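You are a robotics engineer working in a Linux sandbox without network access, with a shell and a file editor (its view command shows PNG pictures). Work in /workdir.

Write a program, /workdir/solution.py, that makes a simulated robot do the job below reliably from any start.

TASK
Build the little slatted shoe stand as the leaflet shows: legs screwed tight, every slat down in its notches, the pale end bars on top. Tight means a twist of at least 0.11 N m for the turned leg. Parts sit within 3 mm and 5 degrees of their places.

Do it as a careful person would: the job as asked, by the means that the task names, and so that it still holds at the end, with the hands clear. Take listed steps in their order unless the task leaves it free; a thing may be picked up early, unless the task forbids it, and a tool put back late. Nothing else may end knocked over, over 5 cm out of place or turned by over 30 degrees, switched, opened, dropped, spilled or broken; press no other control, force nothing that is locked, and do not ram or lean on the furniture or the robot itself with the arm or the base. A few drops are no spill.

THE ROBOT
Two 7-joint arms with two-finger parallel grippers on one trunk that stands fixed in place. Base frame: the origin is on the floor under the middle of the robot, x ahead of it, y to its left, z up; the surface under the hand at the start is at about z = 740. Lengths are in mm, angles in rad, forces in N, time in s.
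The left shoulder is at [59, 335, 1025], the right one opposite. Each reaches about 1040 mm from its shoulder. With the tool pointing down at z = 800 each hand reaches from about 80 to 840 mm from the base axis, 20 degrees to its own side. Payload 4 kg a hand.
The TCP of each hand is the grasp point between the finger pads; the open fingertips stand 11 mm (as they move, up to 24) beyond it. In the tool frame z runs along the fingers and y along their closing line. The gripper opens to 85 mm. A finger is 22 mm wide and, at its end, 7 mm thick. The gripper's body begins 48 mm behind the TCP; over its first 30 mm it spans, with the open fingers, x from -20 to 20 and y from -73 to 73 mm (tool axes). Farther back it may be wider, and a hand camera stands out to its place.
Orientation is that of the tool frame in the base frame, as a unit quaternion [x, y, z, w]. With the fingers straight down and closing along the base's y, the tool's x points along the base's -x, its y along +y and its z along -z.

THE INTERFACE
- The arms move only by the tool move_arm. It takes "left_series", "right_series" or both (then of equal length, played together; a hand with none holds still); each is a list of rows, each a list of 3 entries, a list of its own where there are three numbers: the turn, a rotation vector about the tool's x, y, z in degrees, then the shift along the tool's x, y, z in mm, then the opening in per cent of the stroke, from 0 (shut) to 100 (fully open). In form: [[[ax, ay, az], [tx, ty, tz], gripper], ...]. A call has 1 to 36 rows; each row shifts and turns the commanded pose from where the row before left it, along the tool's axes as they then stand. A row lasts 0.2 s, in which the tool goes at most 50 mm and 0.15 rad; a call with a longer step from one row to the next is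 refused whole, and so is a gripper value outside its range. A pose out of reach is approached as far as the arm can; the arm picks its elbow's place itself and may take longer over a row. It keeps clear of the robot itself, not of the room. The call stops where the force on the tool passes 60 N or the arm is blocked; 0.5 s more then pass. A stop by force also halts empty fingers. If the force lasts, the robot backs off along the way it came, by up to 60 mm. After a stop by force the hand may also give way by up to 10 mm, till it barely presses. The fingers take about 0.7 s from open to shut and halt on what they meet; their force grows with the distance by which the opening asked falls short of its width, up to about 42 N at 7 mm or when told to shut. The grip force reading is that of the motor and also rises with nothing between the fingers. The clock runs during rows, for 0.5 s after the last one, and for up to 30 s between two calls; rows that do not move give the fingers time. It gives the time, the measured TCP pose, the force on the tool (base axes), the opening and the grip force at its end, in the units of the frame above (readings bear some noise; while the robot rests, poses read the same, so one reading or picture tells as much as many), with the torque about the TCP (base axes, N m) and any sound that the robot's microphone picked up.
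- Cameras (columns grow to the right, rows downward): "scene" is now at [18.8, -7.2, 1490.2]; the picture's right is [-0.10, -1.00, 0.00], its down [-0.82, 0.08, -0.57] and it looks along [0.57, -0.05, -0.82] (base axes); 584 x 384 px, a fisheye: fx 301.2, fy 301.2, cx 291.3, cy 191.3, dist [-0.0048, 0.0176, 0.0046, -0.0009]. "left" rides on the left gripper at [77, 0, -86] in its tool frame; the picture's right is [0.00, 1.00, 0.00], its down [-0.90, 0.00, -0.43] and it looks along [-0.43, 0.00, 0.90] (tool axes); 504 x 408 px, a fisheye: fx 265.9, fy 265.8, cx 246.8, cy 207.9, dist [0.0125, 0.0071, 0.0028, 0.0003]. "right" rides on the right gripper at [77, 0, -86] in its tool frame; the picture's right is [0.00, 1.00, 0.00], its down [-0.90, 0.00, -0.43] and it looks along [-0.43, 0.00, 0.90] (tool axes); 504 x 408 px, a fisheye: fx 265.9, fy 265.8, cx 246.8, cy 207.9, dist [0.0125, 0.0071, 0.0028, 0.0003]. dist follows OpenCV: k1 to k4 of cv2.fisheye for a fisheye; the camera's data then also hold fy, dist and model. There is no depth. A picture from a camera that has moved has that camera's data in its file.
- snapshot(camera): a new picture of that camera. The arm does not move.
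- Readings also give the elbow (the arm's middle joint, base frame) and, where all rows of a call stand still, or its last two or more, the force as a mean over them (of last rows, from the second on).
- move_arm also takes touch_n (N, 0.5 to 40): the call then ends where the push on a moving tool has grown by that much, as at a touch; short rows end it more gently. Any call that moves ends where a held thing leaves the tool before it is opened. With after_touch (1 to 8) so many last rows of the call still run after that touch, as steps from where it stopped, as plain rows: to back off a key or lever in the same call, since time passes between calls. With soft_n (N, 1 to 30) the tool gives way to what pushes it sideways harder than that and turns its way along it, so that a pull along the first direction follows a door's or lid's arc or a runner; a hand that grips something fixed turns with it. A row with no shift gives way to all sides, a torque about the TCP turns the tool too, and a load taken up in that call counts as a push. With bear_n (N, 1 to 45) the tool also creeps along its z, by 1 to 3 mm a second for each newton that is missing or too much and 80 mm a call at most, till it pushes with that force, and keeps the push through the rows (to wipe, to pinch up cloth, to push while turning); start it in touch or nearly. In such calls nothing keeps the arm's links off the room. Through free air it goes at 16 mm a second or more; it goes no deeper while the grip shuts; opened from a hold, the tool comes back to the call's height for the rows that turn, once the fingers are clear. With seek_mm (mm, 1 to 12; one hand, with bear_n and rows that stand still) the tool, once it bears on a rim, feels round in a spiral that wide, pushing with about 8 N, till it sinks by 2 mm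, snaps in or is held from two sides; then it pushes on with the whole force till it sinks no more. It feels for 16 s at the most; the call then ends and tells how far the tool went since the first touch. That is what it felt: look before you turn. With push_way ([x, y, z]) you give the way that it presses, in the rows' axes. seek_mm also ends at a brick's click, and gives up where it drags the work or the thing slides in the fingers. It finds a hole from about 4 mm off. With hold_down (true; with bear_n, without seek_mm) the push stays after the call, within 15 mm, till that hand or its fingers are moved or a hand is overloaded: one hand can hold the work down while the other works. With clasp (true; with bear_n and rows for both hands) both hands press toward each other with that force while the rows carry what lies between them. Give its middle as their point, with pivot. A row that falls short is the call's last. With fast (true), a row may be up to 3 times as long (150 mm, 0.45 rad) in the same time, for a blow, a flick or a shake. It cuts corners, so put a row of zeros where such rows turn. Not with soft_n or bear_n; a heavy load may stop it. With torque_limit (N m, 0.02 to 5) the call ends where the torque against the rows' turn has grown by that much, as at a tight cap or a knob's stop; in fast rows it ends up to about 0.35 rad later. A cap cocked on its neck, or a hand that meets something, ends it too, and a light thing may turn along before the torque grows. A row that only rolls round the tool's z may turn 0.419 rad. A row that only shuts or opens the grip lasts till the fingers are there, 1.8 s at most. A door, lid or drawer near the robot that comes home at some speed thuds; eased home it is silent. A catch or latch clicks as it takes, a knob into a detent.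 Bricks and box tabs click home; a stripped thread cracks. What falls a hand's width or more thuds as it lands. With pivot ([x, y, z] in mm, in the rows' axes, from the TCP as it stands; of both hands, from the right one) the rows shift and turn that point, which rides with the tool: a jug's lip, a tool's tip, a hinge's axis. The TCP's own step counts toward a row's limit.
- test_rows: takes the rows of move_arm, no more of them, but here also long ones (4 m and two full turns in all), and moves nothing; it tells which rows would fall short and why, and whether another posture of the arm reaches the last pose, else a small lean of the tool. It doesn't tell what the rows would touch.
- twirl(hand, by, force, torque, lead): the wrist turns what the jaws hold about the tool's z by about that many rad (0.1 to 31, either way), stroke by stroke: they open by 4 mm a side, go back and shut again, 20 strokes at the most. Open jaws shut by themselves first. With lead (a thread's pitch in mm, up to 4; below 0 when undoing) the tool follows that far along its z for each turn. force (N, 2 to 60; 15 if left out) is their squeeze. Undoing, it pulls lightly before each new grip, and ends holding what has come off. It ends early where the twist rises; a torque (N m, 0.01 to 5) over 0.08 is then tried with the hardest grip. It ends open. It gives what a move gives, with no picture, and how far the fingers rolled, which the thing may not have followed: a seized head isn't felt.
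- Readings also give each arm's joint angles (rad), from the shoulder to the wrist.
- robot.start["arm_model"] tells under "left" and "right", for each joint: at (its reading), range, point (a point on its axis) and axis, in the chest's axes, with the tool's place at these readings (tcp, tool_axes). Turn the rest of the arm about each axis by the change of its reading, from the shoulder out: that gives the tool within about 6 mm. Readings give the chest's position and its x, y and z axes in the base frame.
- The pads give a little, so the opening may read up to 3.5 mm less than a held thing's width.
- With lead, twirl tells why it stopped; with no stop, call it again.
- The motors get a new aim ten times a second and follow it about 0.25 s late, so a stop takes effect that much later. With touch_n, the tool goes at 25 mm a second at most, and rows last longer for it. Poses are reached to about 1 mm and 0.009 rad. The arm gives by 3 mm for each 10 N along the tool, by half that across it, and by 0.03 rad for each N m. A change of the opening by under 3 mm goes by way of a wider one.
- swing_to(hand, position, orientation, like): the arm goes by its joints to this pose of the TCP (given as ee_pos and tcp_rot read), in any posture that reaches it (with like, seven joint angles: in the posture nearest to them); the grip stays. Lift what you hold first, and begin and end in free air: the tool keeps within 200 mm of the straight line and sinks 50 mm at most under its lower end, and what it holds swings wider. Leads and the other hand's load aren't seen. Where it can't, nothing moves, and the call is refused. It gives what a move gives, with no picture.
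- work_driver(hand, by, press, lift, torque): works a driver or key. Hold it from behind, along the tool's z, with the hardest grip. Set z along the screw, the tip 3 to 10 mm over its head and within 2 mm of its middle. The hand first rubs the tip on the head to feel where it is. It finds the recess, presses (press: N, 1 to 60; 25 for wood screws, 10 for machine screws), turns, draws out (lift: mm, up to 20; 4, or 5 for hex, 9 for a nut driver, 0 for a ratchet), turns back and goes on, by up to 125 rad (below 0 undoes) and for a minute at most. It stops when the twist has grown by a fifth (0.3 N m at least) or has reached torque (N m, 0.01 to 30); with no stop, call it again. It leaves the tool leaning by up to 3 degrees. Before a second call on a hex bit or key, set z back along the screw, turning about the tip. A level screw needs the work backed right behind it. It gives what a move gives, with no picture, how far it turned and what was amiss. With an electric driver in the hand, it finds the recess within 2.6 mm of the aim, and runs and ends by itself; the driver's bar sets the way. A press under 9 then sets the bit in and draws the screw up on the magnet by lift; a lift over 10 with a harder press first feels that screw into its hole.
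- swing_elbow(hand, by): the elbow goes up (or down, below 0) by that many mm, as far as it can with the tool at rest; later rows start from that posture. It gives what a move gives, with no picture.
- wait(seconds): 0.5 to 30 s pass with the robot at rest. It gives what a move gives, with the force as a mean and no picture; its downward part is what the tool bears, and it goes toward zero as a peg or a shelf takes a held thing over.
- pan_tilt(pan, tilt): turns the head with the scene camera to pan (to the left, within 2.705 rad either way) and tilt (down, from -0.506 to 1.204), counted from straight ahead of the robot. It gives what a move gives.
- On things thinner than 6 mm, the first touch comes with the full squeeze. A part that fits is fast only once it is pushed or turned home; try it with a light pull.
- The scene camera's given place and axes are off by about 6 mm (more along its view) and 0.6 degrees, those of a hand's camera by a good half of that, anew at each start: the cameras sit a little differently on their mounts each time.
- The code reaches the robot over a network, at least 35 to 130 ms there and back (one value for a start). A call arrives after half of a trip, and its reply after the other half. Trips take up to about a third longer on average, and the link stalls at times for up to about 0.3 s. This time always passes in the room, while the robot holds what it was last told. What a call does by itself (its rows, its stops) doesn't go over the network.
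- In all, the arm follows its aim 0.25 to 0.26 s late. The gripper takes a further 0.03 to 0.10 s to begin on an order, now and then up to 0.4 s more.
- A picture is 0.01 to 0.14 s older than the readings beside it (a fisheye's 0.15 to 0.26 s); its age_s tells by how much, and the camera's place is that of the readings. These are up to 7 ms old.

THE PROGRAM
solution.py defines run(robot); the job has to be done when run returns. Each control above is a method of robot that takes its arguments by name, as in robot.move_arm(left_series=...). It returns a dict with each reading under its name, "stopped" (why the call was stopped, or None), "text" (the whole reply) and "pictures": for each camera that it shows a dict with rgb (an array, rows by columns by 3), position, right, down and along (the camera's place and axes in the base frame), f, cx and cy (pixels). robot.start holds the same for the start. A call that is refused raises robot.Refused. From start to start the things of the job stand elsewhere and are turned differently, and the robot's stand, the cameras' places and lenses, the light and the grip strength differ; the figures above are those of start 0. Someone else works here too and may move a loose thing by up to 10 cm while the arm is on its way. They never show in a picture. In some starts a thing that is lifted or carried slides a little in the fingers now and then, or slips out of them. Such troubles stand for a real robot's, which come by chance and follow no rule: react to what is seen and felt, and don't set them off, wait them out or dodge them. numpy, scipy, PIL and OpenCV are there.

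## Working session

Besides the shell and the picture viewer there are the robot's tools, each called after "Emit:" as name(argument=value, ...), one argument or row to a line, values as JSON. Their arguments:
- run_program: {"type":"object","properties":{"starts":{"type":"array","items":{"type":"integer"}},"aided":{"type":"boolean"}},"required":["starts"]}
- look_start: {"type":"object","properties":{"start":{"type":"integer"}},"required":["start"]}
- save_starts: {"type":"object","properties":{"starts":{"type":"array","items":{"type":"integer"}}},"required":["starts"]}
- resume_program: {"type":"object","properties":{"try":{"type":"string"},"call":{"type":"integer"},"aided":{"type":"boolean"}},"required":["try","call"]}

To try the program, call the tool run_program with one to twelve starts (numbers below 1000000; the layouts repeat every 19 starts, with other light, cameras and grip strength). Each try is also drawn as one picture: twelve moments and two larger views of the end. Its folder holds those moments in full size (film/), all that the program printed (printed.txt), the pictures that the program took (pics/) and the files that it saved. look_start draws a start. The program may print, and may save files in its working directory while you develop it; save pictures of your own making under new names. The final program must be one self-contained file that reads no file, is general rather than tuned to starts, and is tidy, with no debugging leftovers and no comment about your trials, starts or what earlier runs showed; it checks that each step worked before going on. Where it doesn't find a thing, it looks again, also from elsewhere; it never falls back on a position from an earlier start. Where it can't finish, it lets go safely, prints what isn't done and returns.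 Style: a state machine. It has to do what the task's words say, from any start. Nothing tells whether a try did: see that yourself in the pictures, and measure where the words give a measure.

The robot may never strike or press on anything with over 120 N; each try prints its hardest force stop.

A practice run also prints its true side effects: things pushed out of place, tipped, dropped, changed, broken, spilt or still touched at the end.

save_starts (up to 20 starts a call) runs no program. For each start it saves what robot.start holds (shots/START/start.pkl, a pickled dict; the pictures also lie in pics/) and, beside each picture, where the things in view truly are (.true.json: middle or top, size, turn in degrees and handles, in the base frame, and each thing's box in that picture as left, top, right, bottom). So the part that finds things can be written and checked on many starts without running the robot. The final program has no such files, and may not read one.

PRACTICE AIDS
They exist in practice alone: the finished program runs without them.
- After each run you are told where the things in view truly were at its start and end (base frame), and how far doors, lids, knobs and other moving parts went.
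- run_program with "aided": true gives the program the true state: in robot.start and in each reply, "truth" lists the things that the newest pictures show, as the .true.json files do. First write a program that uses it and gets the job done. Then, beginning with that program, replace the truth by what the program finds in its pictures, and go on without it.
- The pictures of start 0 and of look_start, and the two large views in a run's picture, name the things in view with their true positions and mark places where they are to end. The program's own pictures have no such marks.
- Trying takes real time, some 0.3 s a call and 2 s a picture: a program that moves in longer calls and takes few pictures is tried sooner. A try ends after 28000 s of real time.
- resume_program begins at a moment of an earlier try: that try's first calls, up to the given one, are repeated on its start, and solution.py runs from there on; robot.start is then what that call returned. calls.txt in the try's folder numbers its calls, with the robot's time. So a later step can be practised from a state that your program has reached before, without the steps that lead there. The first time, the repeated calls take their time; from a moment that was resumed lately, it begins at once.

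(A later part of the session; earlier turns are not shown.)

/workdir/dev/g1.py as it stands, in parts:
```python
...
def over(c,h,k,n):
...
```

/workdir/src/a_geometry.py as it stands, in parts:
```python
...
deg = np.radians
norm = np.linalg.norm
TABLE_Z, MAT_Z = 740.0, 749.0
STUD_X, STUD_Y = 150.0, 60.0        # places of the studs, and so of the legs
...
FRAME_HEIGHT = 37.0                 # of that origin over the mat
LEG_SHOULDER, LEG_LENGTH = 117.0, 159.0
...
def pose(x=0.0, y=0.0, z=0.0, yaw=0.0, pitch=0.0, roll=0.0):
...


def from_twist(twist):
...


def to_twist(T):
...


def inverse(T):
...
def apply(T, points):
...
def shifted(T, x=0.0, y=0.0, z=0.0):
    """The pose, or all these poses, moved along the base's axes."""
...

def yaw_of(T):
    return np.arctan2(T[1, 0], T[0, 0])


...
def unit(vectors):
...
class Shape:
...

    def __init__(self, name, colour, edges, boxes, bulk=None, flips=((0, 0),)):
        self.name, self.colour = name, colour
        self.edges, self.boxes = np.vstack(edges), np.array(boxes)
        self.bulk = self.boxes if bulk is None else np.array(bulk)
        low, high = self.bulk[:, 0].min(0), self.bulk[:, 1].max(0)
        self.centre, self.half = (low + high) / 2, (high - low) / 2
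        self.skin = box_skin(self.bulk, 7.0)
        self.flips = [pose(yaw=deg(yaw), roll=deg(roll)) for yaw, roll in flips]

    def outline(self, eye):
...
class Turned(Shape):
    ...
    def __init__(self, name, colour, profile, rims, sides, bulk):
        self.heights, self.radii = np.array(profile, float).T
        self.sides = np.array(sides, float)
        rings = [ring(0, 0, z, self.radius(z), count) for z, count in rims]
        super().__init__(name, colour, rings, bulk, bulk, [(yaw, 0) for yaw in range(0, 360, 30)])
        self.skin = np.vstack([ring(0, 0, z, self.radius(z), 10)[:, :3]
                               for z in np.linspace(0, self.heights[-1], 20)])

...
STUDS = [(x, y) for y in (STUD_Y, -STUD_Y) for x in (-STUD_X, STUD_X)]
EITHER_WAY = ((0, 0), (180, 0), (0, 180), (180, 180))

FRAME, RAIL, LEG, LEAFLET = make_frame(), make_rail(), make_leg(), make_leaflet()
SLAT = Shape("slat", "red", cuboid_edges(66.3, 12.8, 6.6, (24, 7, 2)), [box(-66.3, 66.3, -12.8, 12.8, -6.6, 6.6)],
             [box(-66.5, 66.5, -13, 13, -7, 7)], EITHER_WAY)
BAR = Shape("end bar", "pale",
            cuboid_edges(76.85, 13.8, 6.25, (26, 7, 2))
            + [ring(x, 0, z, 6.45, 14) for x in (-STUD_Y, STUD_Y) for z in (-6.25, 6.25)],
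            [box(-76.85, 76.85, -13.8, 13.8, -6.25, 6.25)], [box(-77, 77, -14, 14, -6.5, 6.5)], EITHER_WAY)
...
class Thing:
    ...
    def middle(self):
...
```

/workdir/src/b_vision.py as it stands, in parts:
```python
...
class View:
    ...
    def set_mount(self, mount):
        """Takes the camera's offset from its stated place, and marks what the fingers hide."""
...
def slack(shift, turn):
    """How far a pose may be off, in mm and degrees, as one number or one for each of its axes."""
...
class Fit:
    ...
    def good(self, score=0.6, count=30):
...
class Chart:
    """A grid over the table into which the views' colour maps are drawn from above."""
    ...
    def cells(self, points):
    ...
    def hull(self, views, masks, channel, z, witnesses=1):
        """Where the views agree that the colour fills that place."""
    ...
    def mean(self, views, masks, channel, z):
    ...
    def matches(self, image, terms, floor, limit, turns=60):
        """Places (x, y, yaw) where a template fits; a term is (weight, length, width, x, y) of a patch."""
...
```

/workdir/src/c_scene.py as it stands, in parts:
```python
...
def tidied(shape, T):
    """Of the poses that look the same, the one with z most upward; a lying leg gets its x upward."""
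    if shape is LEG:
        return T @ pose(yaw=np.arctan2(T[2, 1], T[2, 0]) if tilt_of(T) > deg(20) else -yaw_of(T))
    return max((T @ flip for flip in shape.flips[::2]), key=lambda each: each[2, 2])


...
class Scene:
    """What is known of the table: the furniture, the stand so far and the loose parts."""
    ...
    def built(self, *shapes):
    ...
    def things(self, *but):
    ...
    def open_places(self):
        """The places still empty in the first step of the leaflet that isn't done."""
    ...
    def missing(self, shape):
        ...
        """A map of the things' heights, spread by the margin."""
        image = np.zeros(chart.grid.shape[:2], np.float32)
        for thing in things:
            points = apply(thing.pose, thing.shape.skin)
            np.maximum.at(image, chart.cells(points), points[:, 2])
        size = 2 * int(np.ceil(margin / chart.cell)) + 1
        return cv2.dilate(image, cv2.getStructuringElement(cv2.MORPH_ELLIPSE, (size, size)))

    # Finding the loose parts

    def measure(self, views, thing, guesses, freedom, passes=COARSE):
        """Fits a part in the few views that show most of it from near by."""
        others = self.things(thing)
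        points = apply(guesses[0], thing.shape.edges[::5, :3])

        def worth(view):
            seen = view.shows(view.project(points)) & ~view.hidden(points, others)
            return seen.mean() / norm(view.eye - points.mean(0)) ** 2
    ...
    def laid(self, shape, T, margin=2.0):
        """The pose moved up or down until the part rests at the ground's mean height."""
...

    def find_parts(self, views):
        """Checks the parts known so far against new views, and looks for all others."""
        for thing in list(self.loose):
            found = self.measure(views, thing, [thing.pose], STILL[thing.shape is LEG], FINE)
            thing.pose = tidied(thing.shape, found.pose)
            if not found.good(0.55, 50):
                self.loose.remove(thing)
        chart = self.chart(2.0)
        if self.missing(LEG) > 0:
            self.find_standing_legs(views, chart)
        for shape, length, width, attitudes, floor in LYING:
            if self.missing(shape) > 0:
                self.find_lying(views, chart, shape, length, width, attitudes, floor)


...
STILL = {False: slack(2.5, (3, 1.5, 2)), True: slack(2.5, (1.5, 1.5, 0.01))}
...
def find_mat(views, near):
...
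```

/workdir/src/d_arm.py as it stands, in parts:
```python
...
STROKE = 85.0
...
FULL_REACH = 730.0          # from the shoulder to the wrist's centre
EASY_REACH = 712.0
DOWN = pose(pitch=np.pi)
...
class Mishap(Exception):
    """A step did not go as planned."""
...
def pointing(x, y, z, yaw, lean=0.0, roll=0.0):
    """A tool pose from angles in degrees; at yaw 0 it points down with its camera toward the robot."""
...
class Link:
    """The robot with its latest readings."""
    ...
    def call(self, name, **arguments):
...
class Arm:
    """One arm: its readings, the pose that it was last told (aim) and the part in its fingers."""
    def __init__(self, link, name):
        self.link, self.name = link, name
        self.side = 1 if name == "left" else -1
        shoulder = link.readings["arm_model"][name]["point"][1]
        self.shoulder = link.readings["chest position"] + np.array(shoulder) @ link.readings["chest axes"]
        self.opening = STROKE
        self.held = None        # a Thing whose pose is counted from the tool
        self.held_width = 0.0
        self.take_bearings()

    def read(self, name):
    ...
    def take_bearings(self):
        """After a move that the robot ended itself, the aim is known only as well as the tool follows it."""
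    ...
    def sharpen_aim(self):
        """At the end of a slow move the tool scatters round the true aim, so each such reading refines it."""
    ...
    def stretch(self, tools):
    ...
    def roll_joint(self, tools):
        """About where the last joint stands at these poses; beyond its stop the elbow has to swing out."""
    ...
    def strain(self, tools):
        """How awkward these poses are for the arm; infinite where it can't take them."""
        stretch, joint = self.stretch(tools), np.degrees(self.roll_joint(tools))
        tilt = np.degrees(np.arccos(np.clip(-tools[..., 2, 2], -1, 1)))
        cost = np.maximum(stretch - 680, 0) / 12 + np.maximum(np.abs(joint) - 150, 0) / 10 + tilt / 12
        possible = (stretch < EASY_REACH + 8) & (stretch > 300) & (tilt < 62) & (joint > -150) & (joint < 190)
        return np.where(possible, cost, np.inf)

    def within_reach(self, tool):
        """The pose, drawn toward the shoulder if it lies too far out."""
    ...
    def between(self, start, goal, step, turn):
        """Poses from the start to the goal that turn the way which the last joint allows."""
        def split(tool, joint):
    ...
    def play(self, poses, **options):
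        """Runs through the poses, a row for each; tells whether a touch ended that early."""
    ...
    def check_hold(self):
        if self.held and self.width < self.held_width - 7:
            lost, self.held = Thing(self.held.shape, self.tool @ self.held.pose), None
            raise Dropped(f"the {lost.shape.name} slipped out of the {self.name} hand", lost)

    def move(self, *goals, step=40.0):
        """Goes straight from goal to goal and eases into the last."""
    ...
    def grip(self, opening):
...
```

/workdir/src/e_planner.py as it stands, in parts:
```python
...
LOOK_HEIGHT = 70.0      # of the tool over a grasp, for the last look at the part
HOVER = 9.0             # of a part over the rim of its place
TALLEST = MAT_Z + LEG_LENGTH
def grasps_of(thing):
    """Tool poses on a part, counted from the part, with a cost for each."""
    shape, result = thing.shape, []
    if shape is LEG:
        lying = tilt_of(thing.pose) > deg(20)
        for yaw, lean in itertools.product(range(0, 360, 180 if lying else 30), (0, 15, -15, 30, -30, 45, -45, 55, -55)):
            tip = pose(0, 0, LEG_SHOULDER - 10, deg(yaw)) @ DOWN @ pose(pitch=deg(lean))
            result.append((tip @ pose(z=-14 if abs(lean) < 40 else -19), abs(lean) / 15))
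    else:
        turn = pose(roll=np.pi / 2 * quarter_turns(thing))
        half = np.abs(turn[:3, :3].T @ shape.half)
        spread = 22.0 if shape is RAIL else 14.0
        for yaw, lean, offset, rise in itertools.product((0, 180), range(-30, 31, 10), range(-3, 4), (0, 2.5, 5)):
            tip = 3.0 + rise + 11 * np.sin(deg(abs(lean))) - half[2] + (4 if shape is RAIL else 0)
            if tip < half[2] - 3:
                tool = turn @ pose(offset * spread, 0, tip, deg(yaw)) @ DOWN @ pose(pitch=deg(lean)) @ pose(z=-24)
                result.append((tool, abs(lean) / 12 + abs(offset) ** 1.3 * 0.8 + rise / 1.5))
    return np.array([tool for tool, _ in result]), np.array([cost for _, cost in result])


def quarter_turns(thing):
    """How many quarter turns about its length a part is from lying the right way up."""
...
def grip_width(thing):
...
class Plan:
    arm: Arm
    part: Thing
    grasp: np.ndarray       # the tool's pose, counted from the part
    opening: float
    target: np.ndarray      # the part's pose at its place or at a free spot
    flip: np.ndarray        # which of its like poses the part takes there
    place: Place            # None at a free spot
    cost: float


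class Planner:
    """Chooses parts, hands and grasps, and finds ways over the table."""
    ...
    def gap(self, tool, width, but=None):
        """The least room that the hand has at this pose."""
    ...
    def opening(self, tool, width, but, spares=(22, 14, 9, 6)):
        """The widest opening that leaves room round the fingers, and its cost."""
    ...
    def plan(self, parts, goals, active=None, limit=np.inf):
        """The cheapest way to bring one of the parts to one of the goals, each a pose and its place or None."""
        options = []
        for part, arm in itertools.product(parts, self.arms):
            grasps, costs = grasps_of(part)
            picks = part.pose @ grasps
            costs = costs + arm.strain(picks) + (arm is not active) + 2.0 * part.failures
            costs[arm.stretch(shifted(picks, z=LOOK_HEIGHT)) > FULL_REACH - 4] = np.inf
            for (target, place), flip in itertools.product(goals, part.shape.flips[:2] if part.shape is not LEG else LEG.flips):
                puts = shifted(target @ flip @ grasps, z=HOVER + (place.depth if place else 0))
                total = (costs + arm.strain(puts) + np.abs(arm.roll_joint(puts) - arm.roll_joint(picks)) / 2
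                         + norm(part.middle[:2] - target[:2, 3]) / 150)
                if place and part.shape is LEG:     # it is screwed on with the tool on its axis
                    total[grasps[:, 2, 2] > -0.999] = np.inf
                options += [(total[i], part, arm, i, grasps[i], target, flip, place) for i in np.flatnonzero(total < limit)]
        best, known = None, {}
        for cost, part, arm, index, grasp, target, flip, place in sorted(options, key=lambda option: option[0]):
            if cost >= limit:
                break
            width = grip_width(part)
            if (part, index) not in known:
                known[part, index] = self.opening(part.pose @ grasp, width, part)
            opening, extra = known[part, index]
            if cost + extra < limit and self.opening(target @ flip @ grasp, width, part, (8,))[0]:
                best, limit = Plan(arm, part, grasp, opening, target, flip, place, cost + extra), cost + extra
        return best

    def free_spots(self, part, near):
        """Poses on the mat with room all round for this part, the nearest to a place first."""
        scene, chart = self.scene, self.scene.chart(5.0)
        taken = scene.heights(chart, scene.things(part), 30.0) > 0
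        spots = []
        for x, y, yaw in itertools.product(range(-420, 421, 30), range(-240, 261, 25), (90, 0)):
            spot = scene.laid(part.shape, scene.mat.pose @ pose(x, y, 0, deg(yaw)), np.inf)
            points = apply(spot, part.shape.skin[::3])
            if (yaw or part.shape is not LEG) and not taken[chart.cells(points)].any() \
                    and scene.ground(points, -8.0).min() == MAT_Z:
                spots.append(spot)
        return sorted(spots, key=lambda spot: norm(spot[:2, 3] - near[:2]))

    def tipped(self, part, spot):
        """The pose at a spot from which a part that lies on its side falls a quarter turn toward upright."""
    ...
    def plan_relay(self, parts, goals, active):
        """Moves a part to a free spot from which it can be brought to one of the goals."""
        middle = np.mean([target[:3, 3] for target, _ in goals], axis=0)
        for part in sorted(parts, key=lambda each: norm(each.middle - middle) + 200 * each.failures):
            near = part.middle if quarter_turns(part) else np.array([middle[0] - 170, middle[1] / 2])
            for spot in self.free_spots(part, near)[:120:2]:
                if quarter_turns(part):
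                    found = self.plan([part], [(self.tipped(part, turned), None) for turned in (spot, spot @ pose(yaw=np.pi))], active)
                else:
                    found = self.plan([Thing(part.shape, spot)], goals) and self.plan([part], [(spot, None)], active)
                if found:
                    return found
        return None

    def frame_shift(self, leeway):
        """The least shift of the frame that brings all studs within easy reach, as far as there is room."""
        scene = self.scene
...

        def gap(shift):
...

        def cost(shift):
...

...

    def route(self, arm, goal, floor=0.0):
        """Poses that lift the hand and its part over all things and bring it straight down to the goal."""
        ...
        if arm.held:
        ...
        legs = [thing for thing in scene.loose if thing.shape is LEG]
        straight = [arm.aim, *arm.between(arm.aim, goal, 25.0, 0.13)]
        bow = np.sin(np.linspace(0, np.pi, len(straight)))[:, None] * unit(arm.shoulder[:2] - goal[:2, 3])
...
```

```bash
cd /workdir && python - <<'EOF'
p='src/d_arm.py'; s=open(p).read()
s=s.replace("        self.held_width = 0.0\n","").replace("self.width < self.held_width - 7","self.width < 5")
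s=s.replace('''        possible = (stretch < EASY_REACH + 8) & (stretch > 300) & (tilt < 62) & (joint > -150) & (joint < 190)
''','''        possible = (stretch < EASY_REACH + 8) & (stretch > 300) & (tilt < 62) & (joint > -150) & (joint < 190)
        possible &= self.side * tools[..., 1, 3] > -280
''')
open(p,'w').write(s)
p='src/e_planner.py'; s=open(p).read()
s=s.replace("arm.between(arm.aim, goal, 25.0, 0.13)","arm.between(arm.aim, goal, 35.0, 0.135)")
s=s.replace('''    def frame_shift(self''','''    def plan_put_away(self, arm):
        """Finds a free spot for the part that the hand holds, however it holds it."""
        part, grasp = Thing(arm.held.shape, arm.tool @ arm.held.pose), inverse(arm.held.pose)
        for spot in self.free_spots(part, part.middle):
            for flip in sorted(part.shape.turns, key=lambda each: arm.strain(shifted(spot @ each @ grasp, z=HOVER))):
                tool = spot @ flip @ grasp
                if arm.strain(shifted(tool, z=HOVER)) < np.inf and self.gap(tool, arm.width + 8) > 0:
                    return Plan(arm, part, grasp, arm.width + 8, spot, flip, None, 0.0)
        return None

    def frame_shift(self''')
s=s.replace("itertools.product(goals, part.shape.flips[:2] if part.shape is not LEG else LEG.flips)","itertools.product(goals, part.shape.turns if not place_free else part.shape.turns)")
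s=s.replace("part.shape.turns if not place_free else part.shape.turns","part.shape.turns")
s=s.replace('''            for spot in self.free_spots(part, near)[:120:2]:
                if quarter_turns(part):
                    found = self.plan([part], [(self.tipped(part, turned), None) for turned in (spot, spot @ pose(yaw=np.pi))], active)
''','''            for spot in self.free_spots(part, near)[:160:2]:
                if quarter_turns(part):
                    found = self.plan([part], [(self.tipped(part, spot), None)], active)
''')
s=s.replace('''        for x, y, yaw in itertools.product(range(-420, 421, 30), range(-240, 261, 25), (90, 0)):
''','''        yaws = {LEG: (0,), RAIL: (0, 90, 180, 270)}.get(part.shape, (90, 0))
        for x, y, yaw in itertools.product(range(-420, 421, 30), range(-240, 261, 25), yaws):
''').replace('''            if (yaw or part.shape is not LEG) and not taken[chart.cells(points)].any() \\
                    and scene.ground''','''            if not taken[chart.cells(points)].any() and scene.ground''')
s=s.replace("puts = shifted(target @ flip @ grasps, z=","puts = shifted(turned(target, flip) @ grasps, z=")
s=s.replace("self.opening(target @ flip @ grasp, width, part, (8,))","self.opening(turned(target, flip) @ grasp, width, part, (8,))")
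s=s.replace("Plan(arm, part, grasp, opening, target, flip, place, cost + extra)","Plan(arm, part, grasp, opening, target, flip, place)")
s=s.replace("spot, flip, None, 0.0)","spot, flip, None)").replace("    cost: float\n","")
s=s.replace("    flip: np.ndarray        # which of its like poses the part takes there","    turn: float             # about the vertical, to the one of its like poses that the part takes there")
s=s.replace("arm.strain(shifted(spot @ each @ grasp, z=HOVER))","arm.strain(shifted(turned(spot, each) @ grasp, z=HOVER))").replace("tool = spot @ flip @ grasp","tool = turned(spot, flip) @ grasp")
s=s.replace("flip","turn").replace("        turn = pose(roll=np.pi / 2 * quarter_turns(thing))","        turn = pose(roll=np.pi / 2 * quarter_turns(thing))")
open(p,'w').write(s)
p='src/a_geometry.py'; s=open(p).read()
s=s.replace('''def yaw_of(T):''','''def turned(T, yaw):
    """The pose turned about the vertical through its origin."""
    result = pose(yaw=yaw) @ T
    result[:3, 3] = T[:3, 3]
    return result


def yaw_of(T):''')
s=s.replace("bulk=None, flips=((0, 0),)):","bulk=None, symmetry=1):")
s=s.replace("        self.flips = [pose(yaw=deg(yaw), roll=deg(roll)) for yaw, roll in flips]\n","        self.turns = np.arange(symmetry) * 2 * np.pi / symmetry     # about z, that leave it looking the same\n")
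s=s.replace("[(yaw, 0) for yaw in range(0, 360, 30)])","12)").replace("EITHER_WAY = ((0, 0), (180, 0), (0, 180), (180, 180))\n","").replace(", EITHER_WAY)",", 2)")
open(p,'w').write(s)
p='src/c_scene.py'; s=open(p).read()
s=s.replace('''    return max((T @ flip for flip in shape.flips[::2]), key=lambda each: each[2, 2])''','''    return T @ pose(roll=np.pi) if shape is not RAIL and T[2, 2] < 0 else T''')
s=s.replace('''    # Finding the loose parts
''','''    # Measuring the stand

    def target(self, place):
        """The pose that a part has to take; an upper slat goes where the rails' notches are seen to be."""
        T, rails = self.frame.pose @ place.pose, self.built(RAIL)
        if place.shape is RAIL:         # a little outward on its dowels, which leaves the slats more room
            return T @ pose(y=-0.4)
        if place.shape is SLAT and len(rails) == 2:
            near, far = (apply(rail.pose, (side * place.pose[0, 3], 0, 0)) for side, rail in zip((-1, 1), rails))
            return pose(*(near + far)[:2] / 2, T[2, 3], np.arctan2(*(near - far)[1::-1]))
        return T

    def locate_stand(self, views, in_front=()):
        """Fits the frame with its legs and rails; tells whether it was found."""
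        riders = [Thing(place.shape, place.seated) for place in self.places
                  if place.seated is not None and place.shape in (LEG, RAIL)]
        others = [*in_front, *self.built(SLAT, BAR), *self.loose]
        for shift, turn, passes in ((3, 1, FINE), (10, 4, (("rgb", 12), ("rgb", 8), ("rgb", 5), *FINE))):
            found = fit(views, FRAME, self.frame.pose, slack((shift, shift, 0.01), (0.01, 0.01, turn)), others, passes, riders)
            if found.good(0.6, 60):
                self.frame.pose = found.pose
                return True
        return False

    def locate_built(self, views, place, freedom, in_front=()):
        """Fits the part at a place, beginning where it was last seen or else where it belongs."""
        seated, place.seated = place.seated, None
        others = [*in_front, *self.things()]
        place.seated = seated
        guess = self.target(place) if seated is None else self.frame.pose @ seated
        return fit(views, place.shape, guess, freedom, others, FINE)

    def seat(self, place, T):
        """Records a part at its place if this pose is near enough to it."""
        error = to_twist(inverse(self.frame.pose @ place.pose) @ T)
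        if norm(error[:2]) > 2.4 or abs(error[2]) > 2.0 or norm(error[3:]) > deg(3.5):
            return False
        place.seated = place.pose if place.shape is LEG else place.pose @ pose(*error[:2], yaw=error[5])
        return True

    # Finding the loose parts
''')
open(p,'w').write(s)
EOF
cat > src/f_builder.py <<'EOF'
# ---------------------------------------------------------------------------------- state machine

class State(Enum):
    CALIBRATE = auto()      # find the frame, calibrate the hand cameras on it and find the parts
    CHOOSE = auto()         # pick the next part, its place, the hand and the grasp
    MAKE_ROOM = auto()      # draw the frame nearer if a stud is out of reach
    LOOK = auto()           # measure the part once more from just above it
    GRASP = auto()
    INSERT = auto()         # carry the part to its place and lower it until it is in
    SCREW = auto()
    VERIFY = auto()         # let go and see that the part sits
    SET_DOWN = auto()       # put the part on a free spot, to take it anew
    RECOVER = auto()        # after a mishap: empty the hand
    SURVEY = auto()         # look over the whole table again
    INSPECT = auto()        # look over the finished stand
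    FINISH = auto()


# Viewpoints of the left hand, mirrored for the right one: x and y from the frame's middle, z, yaw, lean, roll.
TABLE_VIEWS = [(-170, 400, 1000, 200), (10, 480, 1000, 180), (-130, 330, 1000, 90), (60, 300, 1000, 90),
               (15, 170, 1000, 0), (-150, 170, 1000, 0)]
FURTHER_VIEWS = [(-200, 150, 1000, 180), (-60, 520, 1000, 250), (100, 380, 1000, 135), (-200, 450, 1000, 60),
                 (60, 400, 1000, 30), (-250, 60, 1000, 20)]
FRAME_VIEWS = [(-70, 60, 945, 0, -30), (-20, 110, 965, 0, 0, 30), (0, 20, 860, 0), (-20, 40, 945, 90),
               (-40, 40, 945, 180)]
STAND_VIEWS = [(-10, 90, 1000, 0), (-140, 90, 975, 0, -30)]

TIGHTENING_TORQUE = 0.2     # N m
THREAD_PITCH = 1.25
FRAME_LEEWAY = 38.0         # how far the frame may be drawn from where it stood
MOST_MISHAPS = 20
NUDGES = [(0, 0), (0, 0), (0.8, 0), (-0.8, 0), (0, 0.8), (0, -0.8), (1, 1), (-1, -1), (1, -1), (-1, 1)]


class Builder:
    def __init__(self, robot):
        self.link = Link(robot)
        self.arms = [Arm(self.link, "right"), Arm(self.link, "left")]
        self.scene = self.planner = self.plan = self.active = None
        self.first_frame = None
        self.mishaps = self.idle_surveys = self.pulls = 0

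    def run(self):
        handlers = {State.CALIBRATE: self.calibrate, State.CHOOSE: self.choose, State.MAKE_ROOM: self.make_room,
                    State.LOOK: self.look, State.GRASP: self.grasp, State.INSERT: self.insert,
                    State.SCREW: self.screw, State.VERIFY: self.verify, State.SET_DOWN: self.set_down,
                    State.RECOVER: self.recover, State.SURVEY: self.survey, State.INSPECT: self.inspect}
        state = State.CALIBRATE
        while state is not State.FINISH:
            try:
                state = handlers[state]()
            except Mishap as mishap:
                self.say(f"{state.name.lower()}: {mishap.args[0]}")
                self.mishaps += 1
                state = State.RECOVER if self.mishaps <= MOST_MISHAPS else State.FINISH
        self.finish()

    def say(self, text):
        print(f"[{self.link.readings['time']:6.0f} s] {text}")

    # Moving and looking

    def go(self, arm, goal, floor=0.0):
        if self.active not in (None, arm):
            self.park(self.active)
        self.active = arm
        arm.move(*self.planner.route(arm, goal, floor))

    def park(self, arm):
        arm.opening = STROKE
        arm.move(*self.planner.route(arm, parking_pose(arm), TALLEST))
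        self.active = None

    def tour(self, arm, stops):
        x, y = self.scene.frame.middle[:2]
        views, arm.opening = [], STROKE
        for dx, dy, z, yaw, lean, roll in ((*stop, 0, 0)[:6] for stop in stops):
            goal = pointing(x + dx, y + arm.side * dy, z, arm.side * yaw, lean, -arm.side * roll)
            self.go(arm, arm.within_reach(goal), TALLEST)
            views.append(arm.view())
        return views

    def arms_in_turn(self):
        return sorted(self.arms, key=lambda arm: arm is not self.active)

    def measure_held(self, view, passes=FINE):
        """Finds how the part lies in the fingers; it may have slid there."""
        arm = self.plan.arm
        shape, guess = arm.held.shape, view.tool @ arm.held.pose
        tight, loose = ((2, 1, 2), (1, 2, 0.01 if shape is LEG else 1)), ((12, 1.5, 8), (2, 12, 0.01 if shape is LEG else 1))
        found = fit([view], shape, guess, slack(*tight), (), passes)
        if not found.good(0.7):
            guesses = [guess @ pose(x) @ pose(z=z, pitch=deg(pitch)) for x, z, pitch in SLIDES]
            found = max([found] + [fit([view], shape, each, slack(*loose)) for each in guesses], key=lambda each: each.score)
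        if not found.good(0.5):
            raise Mishap(f"the {shape.name} isn't seen in the {arm.name} hand")
        arm.held.pose = inverse(view.tool) @ found.pose
        return Thing(shape, found.pose)

    def let_go(self, arm):
        """Opens a little, draws the fingers off the part and rises to where the camera sees it."""
        shape, arm.held = self.plan.part.shape, None
        arm.grip(STROKE if shape is LEG else arm.width + 8)
        sideways = arm.aim[:3, 1]
        clear = shifted(arm.aim, *(24 * unit(np.array([0, 0, 1.0]) - sideways[2] * sideways)))
        arm.play(arm.between(arm.aim, clear, 8.0, 0.1))
        arm.opening = STROKE
        arm.move(arm.within_reach(shifted(clear, z=LOOK_HEIGHT - 24)))

    # States

    def calibrate(self):
        for arm in self.arms:
            arm.opening = STROKE
            high = shifted(arm.aim, z=max(1050 - arm.aim[2, 3], 0))
            arm.move(high, *arm.between(high, parking_pose(arm), 40.0, 0.135))
        frame = self.spot_frame()
        self.scene = Scene(frame, shifted(frame, 10, 0, MAT_Z - frame[2, 3]))
        self.planner = Planner(self.scene, self.arms)
        views = [view for arm in self.arms for view in self.tour(arm, TABLE_VIEWS + FRAME_VIEWS)]
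        near = [view for view in views if norm(view.eye[:2] - frame[:2, 3]) < 330]
        frame, mounts = calibrate(near, frame, ())
        for view in views:
            view.set_mount(mounts[view.camera])
        checks = [fit([view], FRAME, frame, slack(0.1, 0.01), passes=FINE[-1:]) for view in near]
        if np.mean([check.good(0.55) for check in checks]) < 0.8:
            self.scene = None
            raise Mishap("the views of the frame don't agree")
        self.link.mounts, self.first_frame = mounts, frame
        self.scene = Scene(frame, find_mat(views, frame[:3, 3]).pose)
        self.planner = Planner(self.scene, self.arms)
        self.find_parts(views)
        return State.CHOOSE

    def spot_frame(self):
        chart = Chart((250, -500), (950, 500), 3.0)
        for pan, tilt in ((0, 0.95), (0, 0.75), (0.4, 0.95), (-0.4, 0.95)):
            self.link.call("pan_tilt", pan=pan, tilt=tilt)
            view = self.link.view("scene")
            image = chart.hull([view], [view.clear], "red", MAT_Z + FRAME_HEIGHT)
            for x, y, yaw in chart.matches(image, FRAME_TEMPLATE, 0.5, 3):
                guess = pose(x, y, MAT_Z + FRAME_HEIGHT, yaw)
                found = fit([view], FRAME, guess, slack((20, 20, 0.01), (0.01, 0.01, 5)), passes=COARSE[1:4])
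                if found.good(0.35):
                    return found.pose
        raise Mishap("the frame isn't seen")

    def find_parts(self, views):
        scene = self.scene
        scene.find_parts(views)
        if any(scene.missing(shape) > 0 for shape in PARTS):
            scene.find_parts(views + [view for arm in self.arms_in_turn() for view in self.tour(arm, FURTHER_VIEWS)])
        self.say("loose: " + ", ".join(f"{sum(each.shape is shape for each in scene.loose)} x {shape.name}" for shape in PARTS))

    def choose(self):
        scene, planner = self.scene, self.planner
        places = scene.open_places()
        if not places:
            return State.INSPECT
        shape = places[0].shape
        if shape is LEG:
            if self.pulls < 2 and not scene.built(LEG) and self.frame_shift().any():
                return State.MAKE_ROOM
            places = [place for place in places if place.pose[1, 3] < 0] or places      # the far studs come first
        parts = [thing for thing in scene.loose if thing.shape is shape]
        goals = [(scene.target(place), place) for place in places]
        upright = [part for part in parts if not quarter_turns(part)]
        self.plan = planner.plan(upright, goals, self.active) or planner.plan_relay(parts, goals, self.active)
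        if self.plan:
            return State.LOOK
        self.say(f"no {shape.name} can be brought to its place")
        self.idle_surveys += 1
        return State.SURVEY if self.idle_surveys <= 2 else State.FINISH

    def frame_shift(self):
        return self.planner.frame_shift(FRAME_LEEWAY - norm((self.scene.frame.pose - self.first_frame)[:2, 3]))

    def make_room(self):
        scene, shift = self.scene, self.frame_shift()
        self.pulls += 1
        grasps = [pose(x, 0, -13, yaw) @ DOWN @ pose(z=-24) for x in (-STUD_X, STUD_X) for yaw in (-np.pi / 2, np.pi / 2)]
        options = [(arm.strain(shifted(scene.frame.pose @ grasp, z=LOOK_HEIGHT)), arm, grasp)
                   for arm in self.arms for grasp in grasps if self.planner.gap(scene.frame.pose @ grasp, 38, scene.frame) > 2]
        cost, arm, grasp = min(options, key=lambda option: option[0], default=(np.inf, None, None))
        if cost == np.inf:
            return State.CHOOSE
        self.say(f"drawing the frame by {shift} mm")
        self.go(arm, shifted(scene.frame.pose @ grasp, z=LOOK_HEIGHT))
        if not scene.locate_stand([arm.view()]):
            raise Mishap("the frame isn't where it was")
        self.close_on(arm, scene.frame.pose @ grasp, 38, 24)
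        before = arm.tool
        blocked = arm.feel(shifted(arm.aim, *shift), 20)
        scene.frame.pose = shifted(scene.frame.pose, *(arm.tool - before)[:2, 3])
        arm.grip(34)
        arm.move(shifted(arm.aim, z=30), step=10.0)
        arm.opening = STROKE
        arm.move(shifted(arm.aim, z=LOOK_HEIGHT - 30))
        if blocked or not scene.locate_stand([arm.view()]):
            raise Mishap("the frame did not follow")
        return State.CHOOSE

    def look(self):
        scene, arm, part = self.scene, self.plan.arm, self.plan.part
        arm.opening = STROKE
        self.go(arm, shifted(part.pose @ self.plan.grasp, z=LOOK_HEIGHT))
        view, before = arm.view(), part.pose
        if not scene.refresh(view, part):
            part.failures += 1
            raise Mishap(f"the {part.shape.name} or a thing near it isn't where it was")
        change = to_twist(inverse(before) @ part.pose)
        return State.GRASP if norm(change[:3]) < 4 and norm(change[3:]) < deg(6) else State.CHOOSE

    def close_on(self, arm, tool, opening, width):
        """Lowers the open fingers round a thing and shuts them on it."""
        sideways = tool[:3, 1]
        up = unit(np.array([0, 0, 1.0]) - sideways[2] * sideways)
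        arm.opening = opening
        arm.move(shifted(tool, *(45 * up)), step=10.0)
        arm.play(arm.between(arm.aim, shifted(tool, *(26 * up)), 4.0, 0.1))
        touched = arm.feel(tool, 6.0, 3.0)
        if touched and (arm.tool - tool)[:3, 3] @ up > 2.5:
            arm.move(shifted(tool, z=LOOK_HEIGHT))
            raise Mishap("the fingers met something on the way down")
        arm.sharpen_aim()
        arm.grip(0)
        if not width - 4 < arm.width < width + 3:
            found = arm.width
            arm.grip(opening)
            arm.move(shifted(tool, z=LOOK_HEIGHT))
            raise Mishap(f"the fingers shut at {found:.0f} mm, not at {width:.0f} mm")

    def grasp(self):
        plan, arm, part = self.plan, self.plan.arm, self.plan.part
        part.failures += 1
        self.close_on(arm, part.pose @ plan.grasp, plan.opening, grip_width(part))
        part.failures -= 1
        arm.held = Thing(part.shape, inverse(arm.tool) @ part.pose)
        if part.shape is LEG:       # its y is to lie along the closing line
            arm.held.pose = arm.held.pose @ pose(yaw=np.arctan2(-arm.held.pose[1, 0], arm.held.pose[1, 1]))
        arm.held.pose[1, 3] -= apply(arm.held.pose, (0, 0, LEG_SHOULDER if part.shape is LEG else 0))[1]
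        self.scene.loose.remove(part)
        arm.move(shifted(arm.aim, z=4), shifted(arm.aim, z=30), step=12.0)
        self.measure_held(arm.view(), COARSE[1:])
        return State.INSERT if plan.place else State.SET_DOWN

    def tool_at(self, target):
        """The tool's pose that brings the held part to this pose, turned as planned."""
        plan, held = self.plan, self.plan.arm.held
        if held.shape is LEG:
            planned = turned(target, plan.turn) @ plan.grasp
            tool = target @ inverse(held.pose)
            return turned_about(tool, target, yaw_of(planned @ inverse(tool)))
        return turned(target, plan.turn) @ inverse(held.pose)

    def insert(self):
        scene, arm, place = self.scene, self.plan.arm, self.plan.place
        self.go(arm, shifted(self.tool_at(scene.target(place)), z=place.depth + HOVER))
        for nudge in NUDGES:
            view = arm.view()
            part = self.measure_held(view)
            if not scene.locate_stand([view], [part]):
                raise Mishap("the stand isn't where it was")
            for rail in (each for each in scene.places if each.shape is RAIL and each.seated is not None):
                found = scene.locate_built([view], rail, slack((0.7, 0.7, 0.3), (0.3, 0.1, 0.3)), [part])
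                if found.good(0.6, 60):
                    scene.seat(rail, found.pose)
            seat = self.tool_at(scene.target(place))
            if not self.fit_to_insert(seat):
                raise Mishap(f"the {place.shape.name} has slid too far in the fingers")
            scale = 1.0 if place.shape is SLAT else 1.8
            aim = shifted(seat, *(scale * np.array(nudge)))
            arm.move(shifted(aim, z=place.depth + HOVER), step=5.0)
            arm.play(arm.between(arm.aim, shifted(aim, z=place.depth + 3), 1.0, 0.1))
            arm.sharpen_aim()
            arm.feel(shifted(aim, z=-3), 4.0 if place.shape in (SLAT, LEG) else 7.0, 1.5 if place.shape is SLAT else 2.0)
            if (arm.tool - seat)[2, 3] < (8.0 if place.shape is LEG else 2.6):
                return State.SCREW if place.shape is LEG else State.VERIFY
            arm.move(shifted(aim, z=place.depth + HOVER), step=5.0)
        self.plan.part.failures += 1
        raise Mishap(f"{place.name} doesn't go in")

    def fit_to_insert(self, seat):
        arm, place = self.plan.arm, self.plan.place
        if place.shape is LEG and (seat[2, 2] > -np.cos(deg(2.5)) or norm(arm.held.pose[:2, 3]) > 5):
            return False
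        return arm.stretch(shifted(seat, z=place.depth + HOVER)) < FULL_REACH and self.planner.gap(seat, arm.width + 6) > 0

    def screw(self):
        arm, rolled = self.plan.arm, 0.0
        arm.held = None
        while rolled < 45:
            reply = self.link.call("twirl", hand=arm.name, by=25, force=20, torque=TIGHTENING_TORQUE, lead=THREAD_PITCH)
            arm.take_bearings()
            arm.opening = arm.width
            rolled += max(abs(reply["fingers rolled"]), 5.0)
            if reply["stopped"] and "torque asked for" in reply["stopped"]:
                return State.VERIFY
        self.let_go(arm)
        raise Mishap(f"{self.plan.place.name} doesn't come tight")

    def verify(self):
        scene, arm, place = self.scene, self.plan.arm, self.plan.place
        self.let_go(arm)
        views = [arm.view()]
        scene.locate_stand(views, [Thing(place.shape, scene.target(place))])
        found = scene.locate_built(views, place, SEATED[place.shape is LEG])
        if found.good(0.55) and scene.seat(place, found.pose):
            self.say(f"{place.name} is in")
            self.idle_surveys = 0
            return State.CHOOSE
        if found.good(0.55):
            scene.loose.append(Thing(place.shape, tidied(place.shape, found.pose)))
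        raise Mishap(f"{place.name} doesn't sit in its place")

    def set_down(self):
        scene, plan, arm = self.scene, self.plan, self.plan.arm
        self.go(arm, shifted(self.tool_at(plan.target), z=HOVER))
        self.measure_held(arm.view())
        tool = self.tool_at(plan.target)
        arm.move(shifted(tool, z=HOVER), step=10.0)
        arm.feel(shifted(tool, z=-6), 3.0, 1.5)
        if (arm.tool - tool)[2, 3] > 5:
            arm.move(shifted(tool, z=30))
            raise Mishap("the spot isn't free")
        part = Thing(arm.held.shape, arm.tool @ arm.held.pose, plan.part.failures)
        self.let_go(arm)
        self.say(f"a {part.shape.name} is set down to be taken anew")
        if not scene.settle(arm.view(), part):
            raise Mishap(f"the {part.shape.name} did not stay where it was put")
        return State.CHOOSE

    def recover(self):
        if self.scene is None:
            return State.CALIBRATE
        for arm in self.arms:
            if arm.held:
                self.plan = self.planner.plan_put_away(arm)
                if self.plan is None:
                    return State.FINISH
                return State.SET_DOWN
        return State.SURVEY

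    def survey(self):
        views = [view for arm in self.arms_in_turn() for view in self.tour(arm, TABLE_VIEWS)]
        self.check_stand(views)
        self.find_parts(views)
        return State.CHOOSE

    def check_stand(self, views):
        """Measures the stand; parts that are no longer in their places count as missing."""
        scene = self.scene
        views = sorted(views, key=lambda view: norm(view.eye - scene.frame.middle))[:4]
        if not scene.locate_stand(views):
            raise Mishap("the stand isn't where it was")
        for place in scene.places:
            if place.seated is not None:
                found = scene.locate_built(views, place, SEATED[place.shape is LEG])
                if found.count >= 40 and not (found.good(0.45) and scene.seat(place, found.pose)):
                    self.say(f"{place.name} is not in its place")
                    place.seated = None

    def inspect(self):
        self.check_stand([view for arm in self.arms_in_turn() for view in self.tour(arm, STAND_VIEWS)])
        return State.SURVEY if self.scene.open_places() else State.FINISH

    def finish(self):
        if self.active:
            self.park(self.active)
        undone = [place.name for place in self.scene.places if place.seated is None] if self.scene else ["everything"]
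        self.say("not done: " + ", ".join(undone) if undone else "the shoe stand is built")


def parking_pose(arm):
    return pointing(250, arm.side * 560, 1100, arm.side * 150)


def turned_about(T, centre, yaw):
    return turned(centre, yaw) @ inverse(centre) @ T


PARTS = (SLAT, LEG, RAIL, BAR)
SEATED = {False: slack(2.0, (1.5, 1.5, 1.5)), True: slack((1, 1, 3), (0.5, 0.5, 0.01))}
SLIDES = [(x, 0, 0) for x in (-12, 0, 12)] + [(0, -6, 0)] + [(0, 0, pitch) for pitch in (-12, 12)]


def run(robot):
    Builder(robot).run()
EOF
python - <<'EOF'
p='/workdir/src/c_scene.py'; s=open(p).read()
s=s.replace('''    def find_parts(self, views):''','''    def refresh(self, view, part):
        """Measures a part from near by; tells whether it and the things round it are still there."""
        found = self.measure([view], part, [part.pose], STILL[part.shape is LEG], COARSE[1:])
        if not found.good(0.6):
            return False
        part.pose = part.pose @ from_twist(to_twist(inverse(part.pose) @ found.pose))
        return True

    def settle(self, view, part):
        """Takes a part that has just been set down back into the scene; a tipped one has fallen over."""
        T, shape = part.pose, part.shape
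        guesses = [T]
        if shape is not LEG and abs(T[2, 1]) > 0.3:
            roll = np.arctan2(T[2, 1], T[2, 2])
            flat = T @ pose(roll=np.trunc(roll / (np.pi / 2)) * np.pi / 2 - roll)
            guesses = [self.laid(shape, shifted(flat, *(shift * unit(T[:2, 1])))) for shift in (-16, -8, 0, 8, 16)]
        found = self.measure([view], part, guesses, slack(5, (3, 3, 0.01 if shape is LEG else 5)))
        if found.good(0.6):
            part.pose = tidied(shape, found.pose)
            self.loose.append(part)
        return found.good(0.6)

    def find_parts(self, views):''')
s=s.replace("        part.pose = part.pose @ from_twist(to_twist(inverse(part.pose) @ found.pose))\n","        part.pose = found.pose\n")
open(p,'w').write(s)
EOF
cat > dev/wrap.py <<'EOF'


# ===== development wrapper (not part of the final program) =====
import pickle, time, traceback
np.set_printoptions(precision=2,suppress=True,linewidth=200)
DBG=open('debug.txt','w')
def dbg(*a): print(*a,file=DBG,flush=True)
def ps(T): return '%.1f %.1f %.1f | %.1f %.1f %.1f'%(*T[:3,3],*Rotation.from_matrix(T[:3,:3]).as_euler('ZYX',degrees=True))
def tw(T): t=to_twist(T); return '%.2f %.2f %.2f | %.2f %.2f %.2f'%(*t[:3],*np.degrees(t[3:]))
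class Rec:
    def __init__(s,robot):
        s.robot=robot; s.start=robot.start; s.Refused=robot.Refused; s.f=open('log.pkl','wb'); s.n=0
        pickle.dump(('start',{},robot.start),s.f)
    def __getattr__(s,name):
        def f(**kw):
            r=getattr(s.robot,name)(**kw); s.n+=1; pickle.dump((name,kw,r),s.f); s.f.flush()
            t=' / '.join(l for l in r['text'].split('\n') if not l.startswith(('left_','right_','chest','head','time')) and 'joints allow' not in l)
            if name!='snapshot' and t.strip() and 'as much as was asked' not in t: dbg('   #%d'%s.n,name,t[:400])
            return r
        return f
def _state(name):
    f=getattr(Builder,name)
    def g(self):
        p=self.plan
        try: pickle.dump(dump(self),open('state_%04d.pkl'%REC.n,'wb')) if name=='choose' else None
        except Exception as e: dbg('dump failed',e)
        dbg('== #%d t=%.0f real=%.0f %s'%(REC.n,self.link.readings['time'],time.time()-T0,name), ('%s %s -> %s part %s grasp %s open %.0f'%(p.arm.name,p.part.shape.name,p.place.name if p.place else ps(p.target),ps(p.part.pose),ps(p.grasp@DOWN),p.opening)) if name=='look' else '')
        return f(self)
    setattr(Builder,name,g)
def dump(b):
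    s=b.scene
    return dict(frame=s.frame.pose,mat=s.mat.pose,loose=[(t.shape.name,t.pose,t.failures) for t in s.loose],seated=[p.seated for p in s.places],mounts=b.link.mounts,first=b.first_frame,active=b.active and b.active.name,aims=[(a.aim,a.opening) for a in b.arms],pulls=b.pulls)
def load(b,d):
    b.scene=s=Scene(d['frame'],d['mat']); b.planner=Planner(s,b.arms); sh={x.name:x for x in PARTS}
    s.loose=[Thing(sh[n],p,f) for n,p,f in d['loose']]
    for p,x in zip(s.places,d['seated']): p.seated=x
    b.link.mounts=d['mounts']; b.first_frame=d['first']; b.pulls=d['pulls']
    for a,(aim,o) in zip(b.arms,d['aims']):
        a.aim,a.opening=aim,o
        if a.name==d['active']: b.active=a
for _n in 'calibrate choose make_room look grasp insert screw verify set_down recover survey inspect'.split(): _state(_n)
_fit=fit
def fit(views,shape,guess,freedom,others=(),passes=COARSE,riders=()):
    f=_fit(views,shape,guess,freedom,others,passes,riders)
    if len(views)==1 or shape is FRAME or passes is FINE and freedom[2]>1: dbg('   #%d fit %s %.2f n%d'%(REC.n,shape.name,f.score,f.count),ps(f.pose),' moved',tw(inverse(guess)@f.pose))
    return f
_feel=Arm.feel
def feel(self,goal,force,step=2.0):
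    r=_feel(self,goal,force,step)
    dbg('   #%d feel'%REC.n,r,'tool-goal',(self.tool-goal)[:3,3],'rot',np.degrees(to_twist(inverse(goal)@self.tool)[3:]),'F',self.read('ft_force'),'T',self.read('torque'),'z %.1f'%self.tool[2,3],'stretch %.0f'%self.stretch(self.tool),'q7 %.0f/%.0f'%(np.degrees(self.read('joint angles')[6]),np.degrees(self.roll_joint(self.tool))))
    return r
Arm.feel=feel
_seat=Scene.seat
def seat(self,place,T):
    r=_seat(self,place,T); dbg('   seat',place.name,r,tw(inverse(self.frame.pose@place.pose)@T)); return r
Scene.seat=seat
_say=Builder.say
def say(self,text): _say(self,text); dbg('>> #%d'%REC.n,text)
Builder.say=say
def run(robot):
    global REC,T0
    REC=Rec(robot); T0=time.time()
    if RESUME:
        st=dict(RESUME_START); st.update(robot.start); REC.start=st
    b=Builder(REC)
    if RESUME:
        load(b,RESUME); b.calibrate=lambda: State.CHOOSE
    try: b.run()
    except Exception: dbg(traceback.format_exc()); raise
    finally: dbg('end real=%.0f cpu=%.0f'%(time.time()-T0,time.process_time()))
RESUME=None
EOF
cat > dev/build.sh <<'EOF'
#!/bin/bash
# build.sh [final | resume RUN CALL] [extra files]
cd /workdir
if [ "$1" = final ]; then cat src/*.py > solution.py; exit; fi
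cat src/*.py dev/wrap.py > solution.py
if [ "$1" = resume ]; then python - "$2" "$3" >> solution.py <<'PY'
import sys,pickle,base64
d=open('/workdir/runs/%s/state_%04d.pkl'%(sys.argv[1],int(sys.argv[2])),'rb').read()
f=open('/workdir/runs/%s/log.pkl'%sys.argv[1],'rb'); last={}
for k in range(int(sys.argv[2])+1): last.update(pickle.load(f)[2])
last={k:v for k,v in last.items() if k not in('pictures','truth','text')}
print('import base64\nRESUME=pickle.loads(base64.b64decode(%r))\nRESUME_START=pickle.loads(base64.b64decode(%r))'%(base64.b64encode(d),base64.b64encode(pickle.dumps(last))))
PY
shift 3; fi
for f in "$@"; do cat $f >> solution.py; done
python -c "import ast;ast.parse(open('/workdir/solution.py').read())"
EOF
chmod +x dev/build.sh; dev/build.sh
cat > dev/t11.py <<'EOF'
from lib import *
import lib
# offline: plan the whole job on the detected scenes
class FakeRobot:
    Refused=Exception
    def __init__(s,start): s.start=start
for i in map(int,sys.argv[1:]):
    F,m=pickle.load(open(f'cal{i}.pkl','rb')); M,L=pickle.load(open(f'sc{i}.pkl','rb')); F[2,3]=786
    b=Builder(FakeRobot(pickle.load(open(f'/workdir/shots/{i}/start.pkl','rb'))))
    b.scene=s=Scene(F,M); b.planner=Planner(s,b.arms); sh={x.name:x for x in PARTS}; s.loose=[Thing(sh[n],p) for n,p in L]; b.first_frame=F.copy()
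    print('start',i)
    for k in range(40):
        t0=time.time(); st=b.choose(); dt=time.time()-t0
        if st is State.MAKE_ROOM: sh_=b.frame_shift(); print('  shift',sh_); s.frame.pose=shifted(s.frame.pose,*sh_); b.pulls+=1; continue
        if st is not State.LOOK: print(st); break
        p=b.plan; a=p.arm; b.active=a; pick=p.part.pose@p.grasp; put=turned(p.target,p.turn)@p.grasp
        a.aim=shifted(pick,z=30); a.held=Thing(p.part.shape,inverse(p.grasp)); s.loose.remove(p.part); a.opening=0
        b.link.readings[a.name+'_joint angles']=[0]*6+[a.roll_joint(a.aim)]; b.link.readings[a.name+'_width']=26
        t0=time.time()
        try: r=b.planner.route(a,shifted(put,z=HOVER+(p.place.depth if p.place else 0))); rs='n%d zmax %.0f'%(len(r),max(x[2,3] for x in r))
        except Mishap as e: rs='NO ROUTE'
        print('  %-5s %-13s from %4.0f %4.0f g %s op %2.0f st %3.0f %3.0f q7 %4.0f %4.0f %s  %.1fs %.1fs'%(a.name,p.place.name if p.place else '@%.0f,%.0f'%tuple(p.target[:2,3]),*p.part.pose[:2,3],ps(p.grasp@DOWN),p.opening,a.stretch(pick),a.stretch(put),np.degrees(a.roll_joint(pick)),np.degrees(a.roll_joint(put)),rs,dt,time.time()-t0))
        a.held=None
        if p.place: p.place.seated=p.place.pose
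        else: s.loose.append(Thing(p.part.shape,s.laid(p.part.shape,pose(*p.target[:3,3],yaw_of(p.target)))))
EOF
cd dev; OMP_NUM_THREADS=1 python t11.py 0 8
```

```text
Still running in the background as job /tmp/bash_jobs.1000/739872f63ce0 (pid 2162).
```

```bash
kill -- -$(cat /tmp/bash_jobs.1000/739872f63ce0/pid); cd /workdir/dev; OMP_NUM_THREADS=1 timeout -s INT 60 python -u t11.py 0 2>&1 | tail -40
```

```text
  right lower slat 3  from  439  -28 g -0.0 0.0 20.0 | 0.0 -0.0 0.0 op 48 st 492 649 q7  131  140 n8 zmax 842  0.5s 0.0s
  right lower slat 4  from  439   38 g 0.0 -0.0 20.0 | 180.0 -0.0 0.0 op 48 st 536 675 q7  -55  -43 n8 zmax 842  0.4s 0.0s
  left  lower slat 5  from  439  104 g -0.0 0.0 20.0 | 0.0 -0.0 0.0 op 48 st 450 620 q7  139  146 n8 zmax 894  0.2s 0.0s
  left  leg 4         from  693  297 g 0.0 0.0 121.0 | -150.0 -0.0 0.0 op 50 st 654 679 q7  -43  -58 n7 zmax 1049  0.2s 0.0s
  left  @492,-77      from  751  283 g -1.8 3.1 120.5 | 120.0 15.0 0.0 op 50 st 667 562 q7   52   43 n15 zmax 1088  0.2s 0.0s
  right leg 3         from  492  -77 g 0.0 0.0 121.0 | -150.0 -0.0 0.0 op 50 st 527 669 q7   79   65 n8 zmax 941  0.1s 0.0s
  left  leg 2         from  550  273 g 0.0 0.0 121.0 | -150.0 -0.0 0.0 op 50 st 518 572 q7  -47  -62 n7 zmax 1049  0.1s 0.0s
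  left  @392,-77      from  567  388 g 0.0 0.0 121.0 | -150.0 -0.0 0.0 op 50 st 534 552 q7  -34  -31 n17 zmax 924  0.2s 0.0s
  right leg 1         from  392  -77 g 0.0 0.0 121.0 | -150.0 -0.0 0.0 op 50 st 449 560 q7   72   61 n8 zmax 941  0.0s 0.0s
  right rail 1        from  542 -369 g 0.0 -0.0 20.0 | 180.0 -0.0 0.0 op 52 st 488 630 q7   -6 -133 n14 zmax 998  0.1s 0.0s
  right rail 2        from  546 -516 g -26.2 0.0 21.5 | 0.0 -10.0 0.0 op 52 st 481 697 q7 -131 -121 n18 zmax 1000  0.1s 0.0s
  right upper slat 1  from  439 -226 g -0.0 0.0 20.0 | 0.0 -0.0 0.0 op 48 st 399 639 q7  -26  -30 n10 zmax 994  0.2s 0.0s
  right upper slat 3  from  456  185 g 0.0 -0.0 20.0 | 180.0 -0.0 0.0 op 48 st 657 673 q7  -46  -38 n12 zmax 994  0.2s 0.0s
  right upper slat 2  from  439 -292 g 0.0 -0.0 20.0 | 180.0 -0.0 0.0 op 48 st 387 655 q7  -16  -34 n12 zmax 994  0.1s 0.0s
  left  upper slat 6  from  447  292 g -0.0 0.0 20.0 | 0.0 -0.0 0.0 op 48 st 395 652 q7  -15  -34 n11 zmax 994  0.1s 0.0s
  left  upper slat 5  from  439  367 g 0.0 -0.0 20.0 | 180.0 -0.0 0.0 op 48 st 386 669 q7   -5  -37 n14 zmax 994  0.1s 0.0s
Traceback (most recent call last):
  File "/workdir/dev/t11.py", line 13, in <module>
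    t0=time.time(); st=b.choose(); dt=time.time()-t0
                       ~~~~~~~~^^
  File "/workdir/src/f_builder.py", line 168, in choose
    self.plan = planner.plan(upright, goals, self.active) or planner.plan_relay(parts, goals, self.active)
                                                             ~~~~~~~~~~~~~~~~~~^^^^^^^^^^^^^^^^^^^^^^^^^^^
  File "/workdir/src/e_planner.py", line 127, in plan_relay
    found = self.plan([part], [(self.tipped(part, spot), None)], active)
  File "/workdir/src/e_planner.py", line 94, in plan
    known[part, index] = self.opening(part.pose @ grasp, width, part)
                         ~~~~~~~~~~~~^^^^^^^^^^^^^^^^^^^^^^^^^^^^^^^^
  File "/workdir/src/e_planner.py", line 69, in opening
    if self.gap(tool, width + spare, but) > min(spare / 3, 3.0) and self.gap(tool, width, but) > 2.0:
       ~~~~~~~~^^^^^^^^^^^^^^^^^^^^^^^^^^
  File "/workdir/src/e_planner.py", line 59, in gap
    room = (skin[:, 2] - self.scene.ground(skin)).min() + 1.0
                         ~~~~~~~~~~~~~~~~~^^^^^^
  File "/workdir/src/c_scene.py", line 71, in ground
    inside = ((local > TABLE_TOP[0] + margin) & (local < TABLE_TOP[1] - margin)).all(-1)
KeyboardInterrupt
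```

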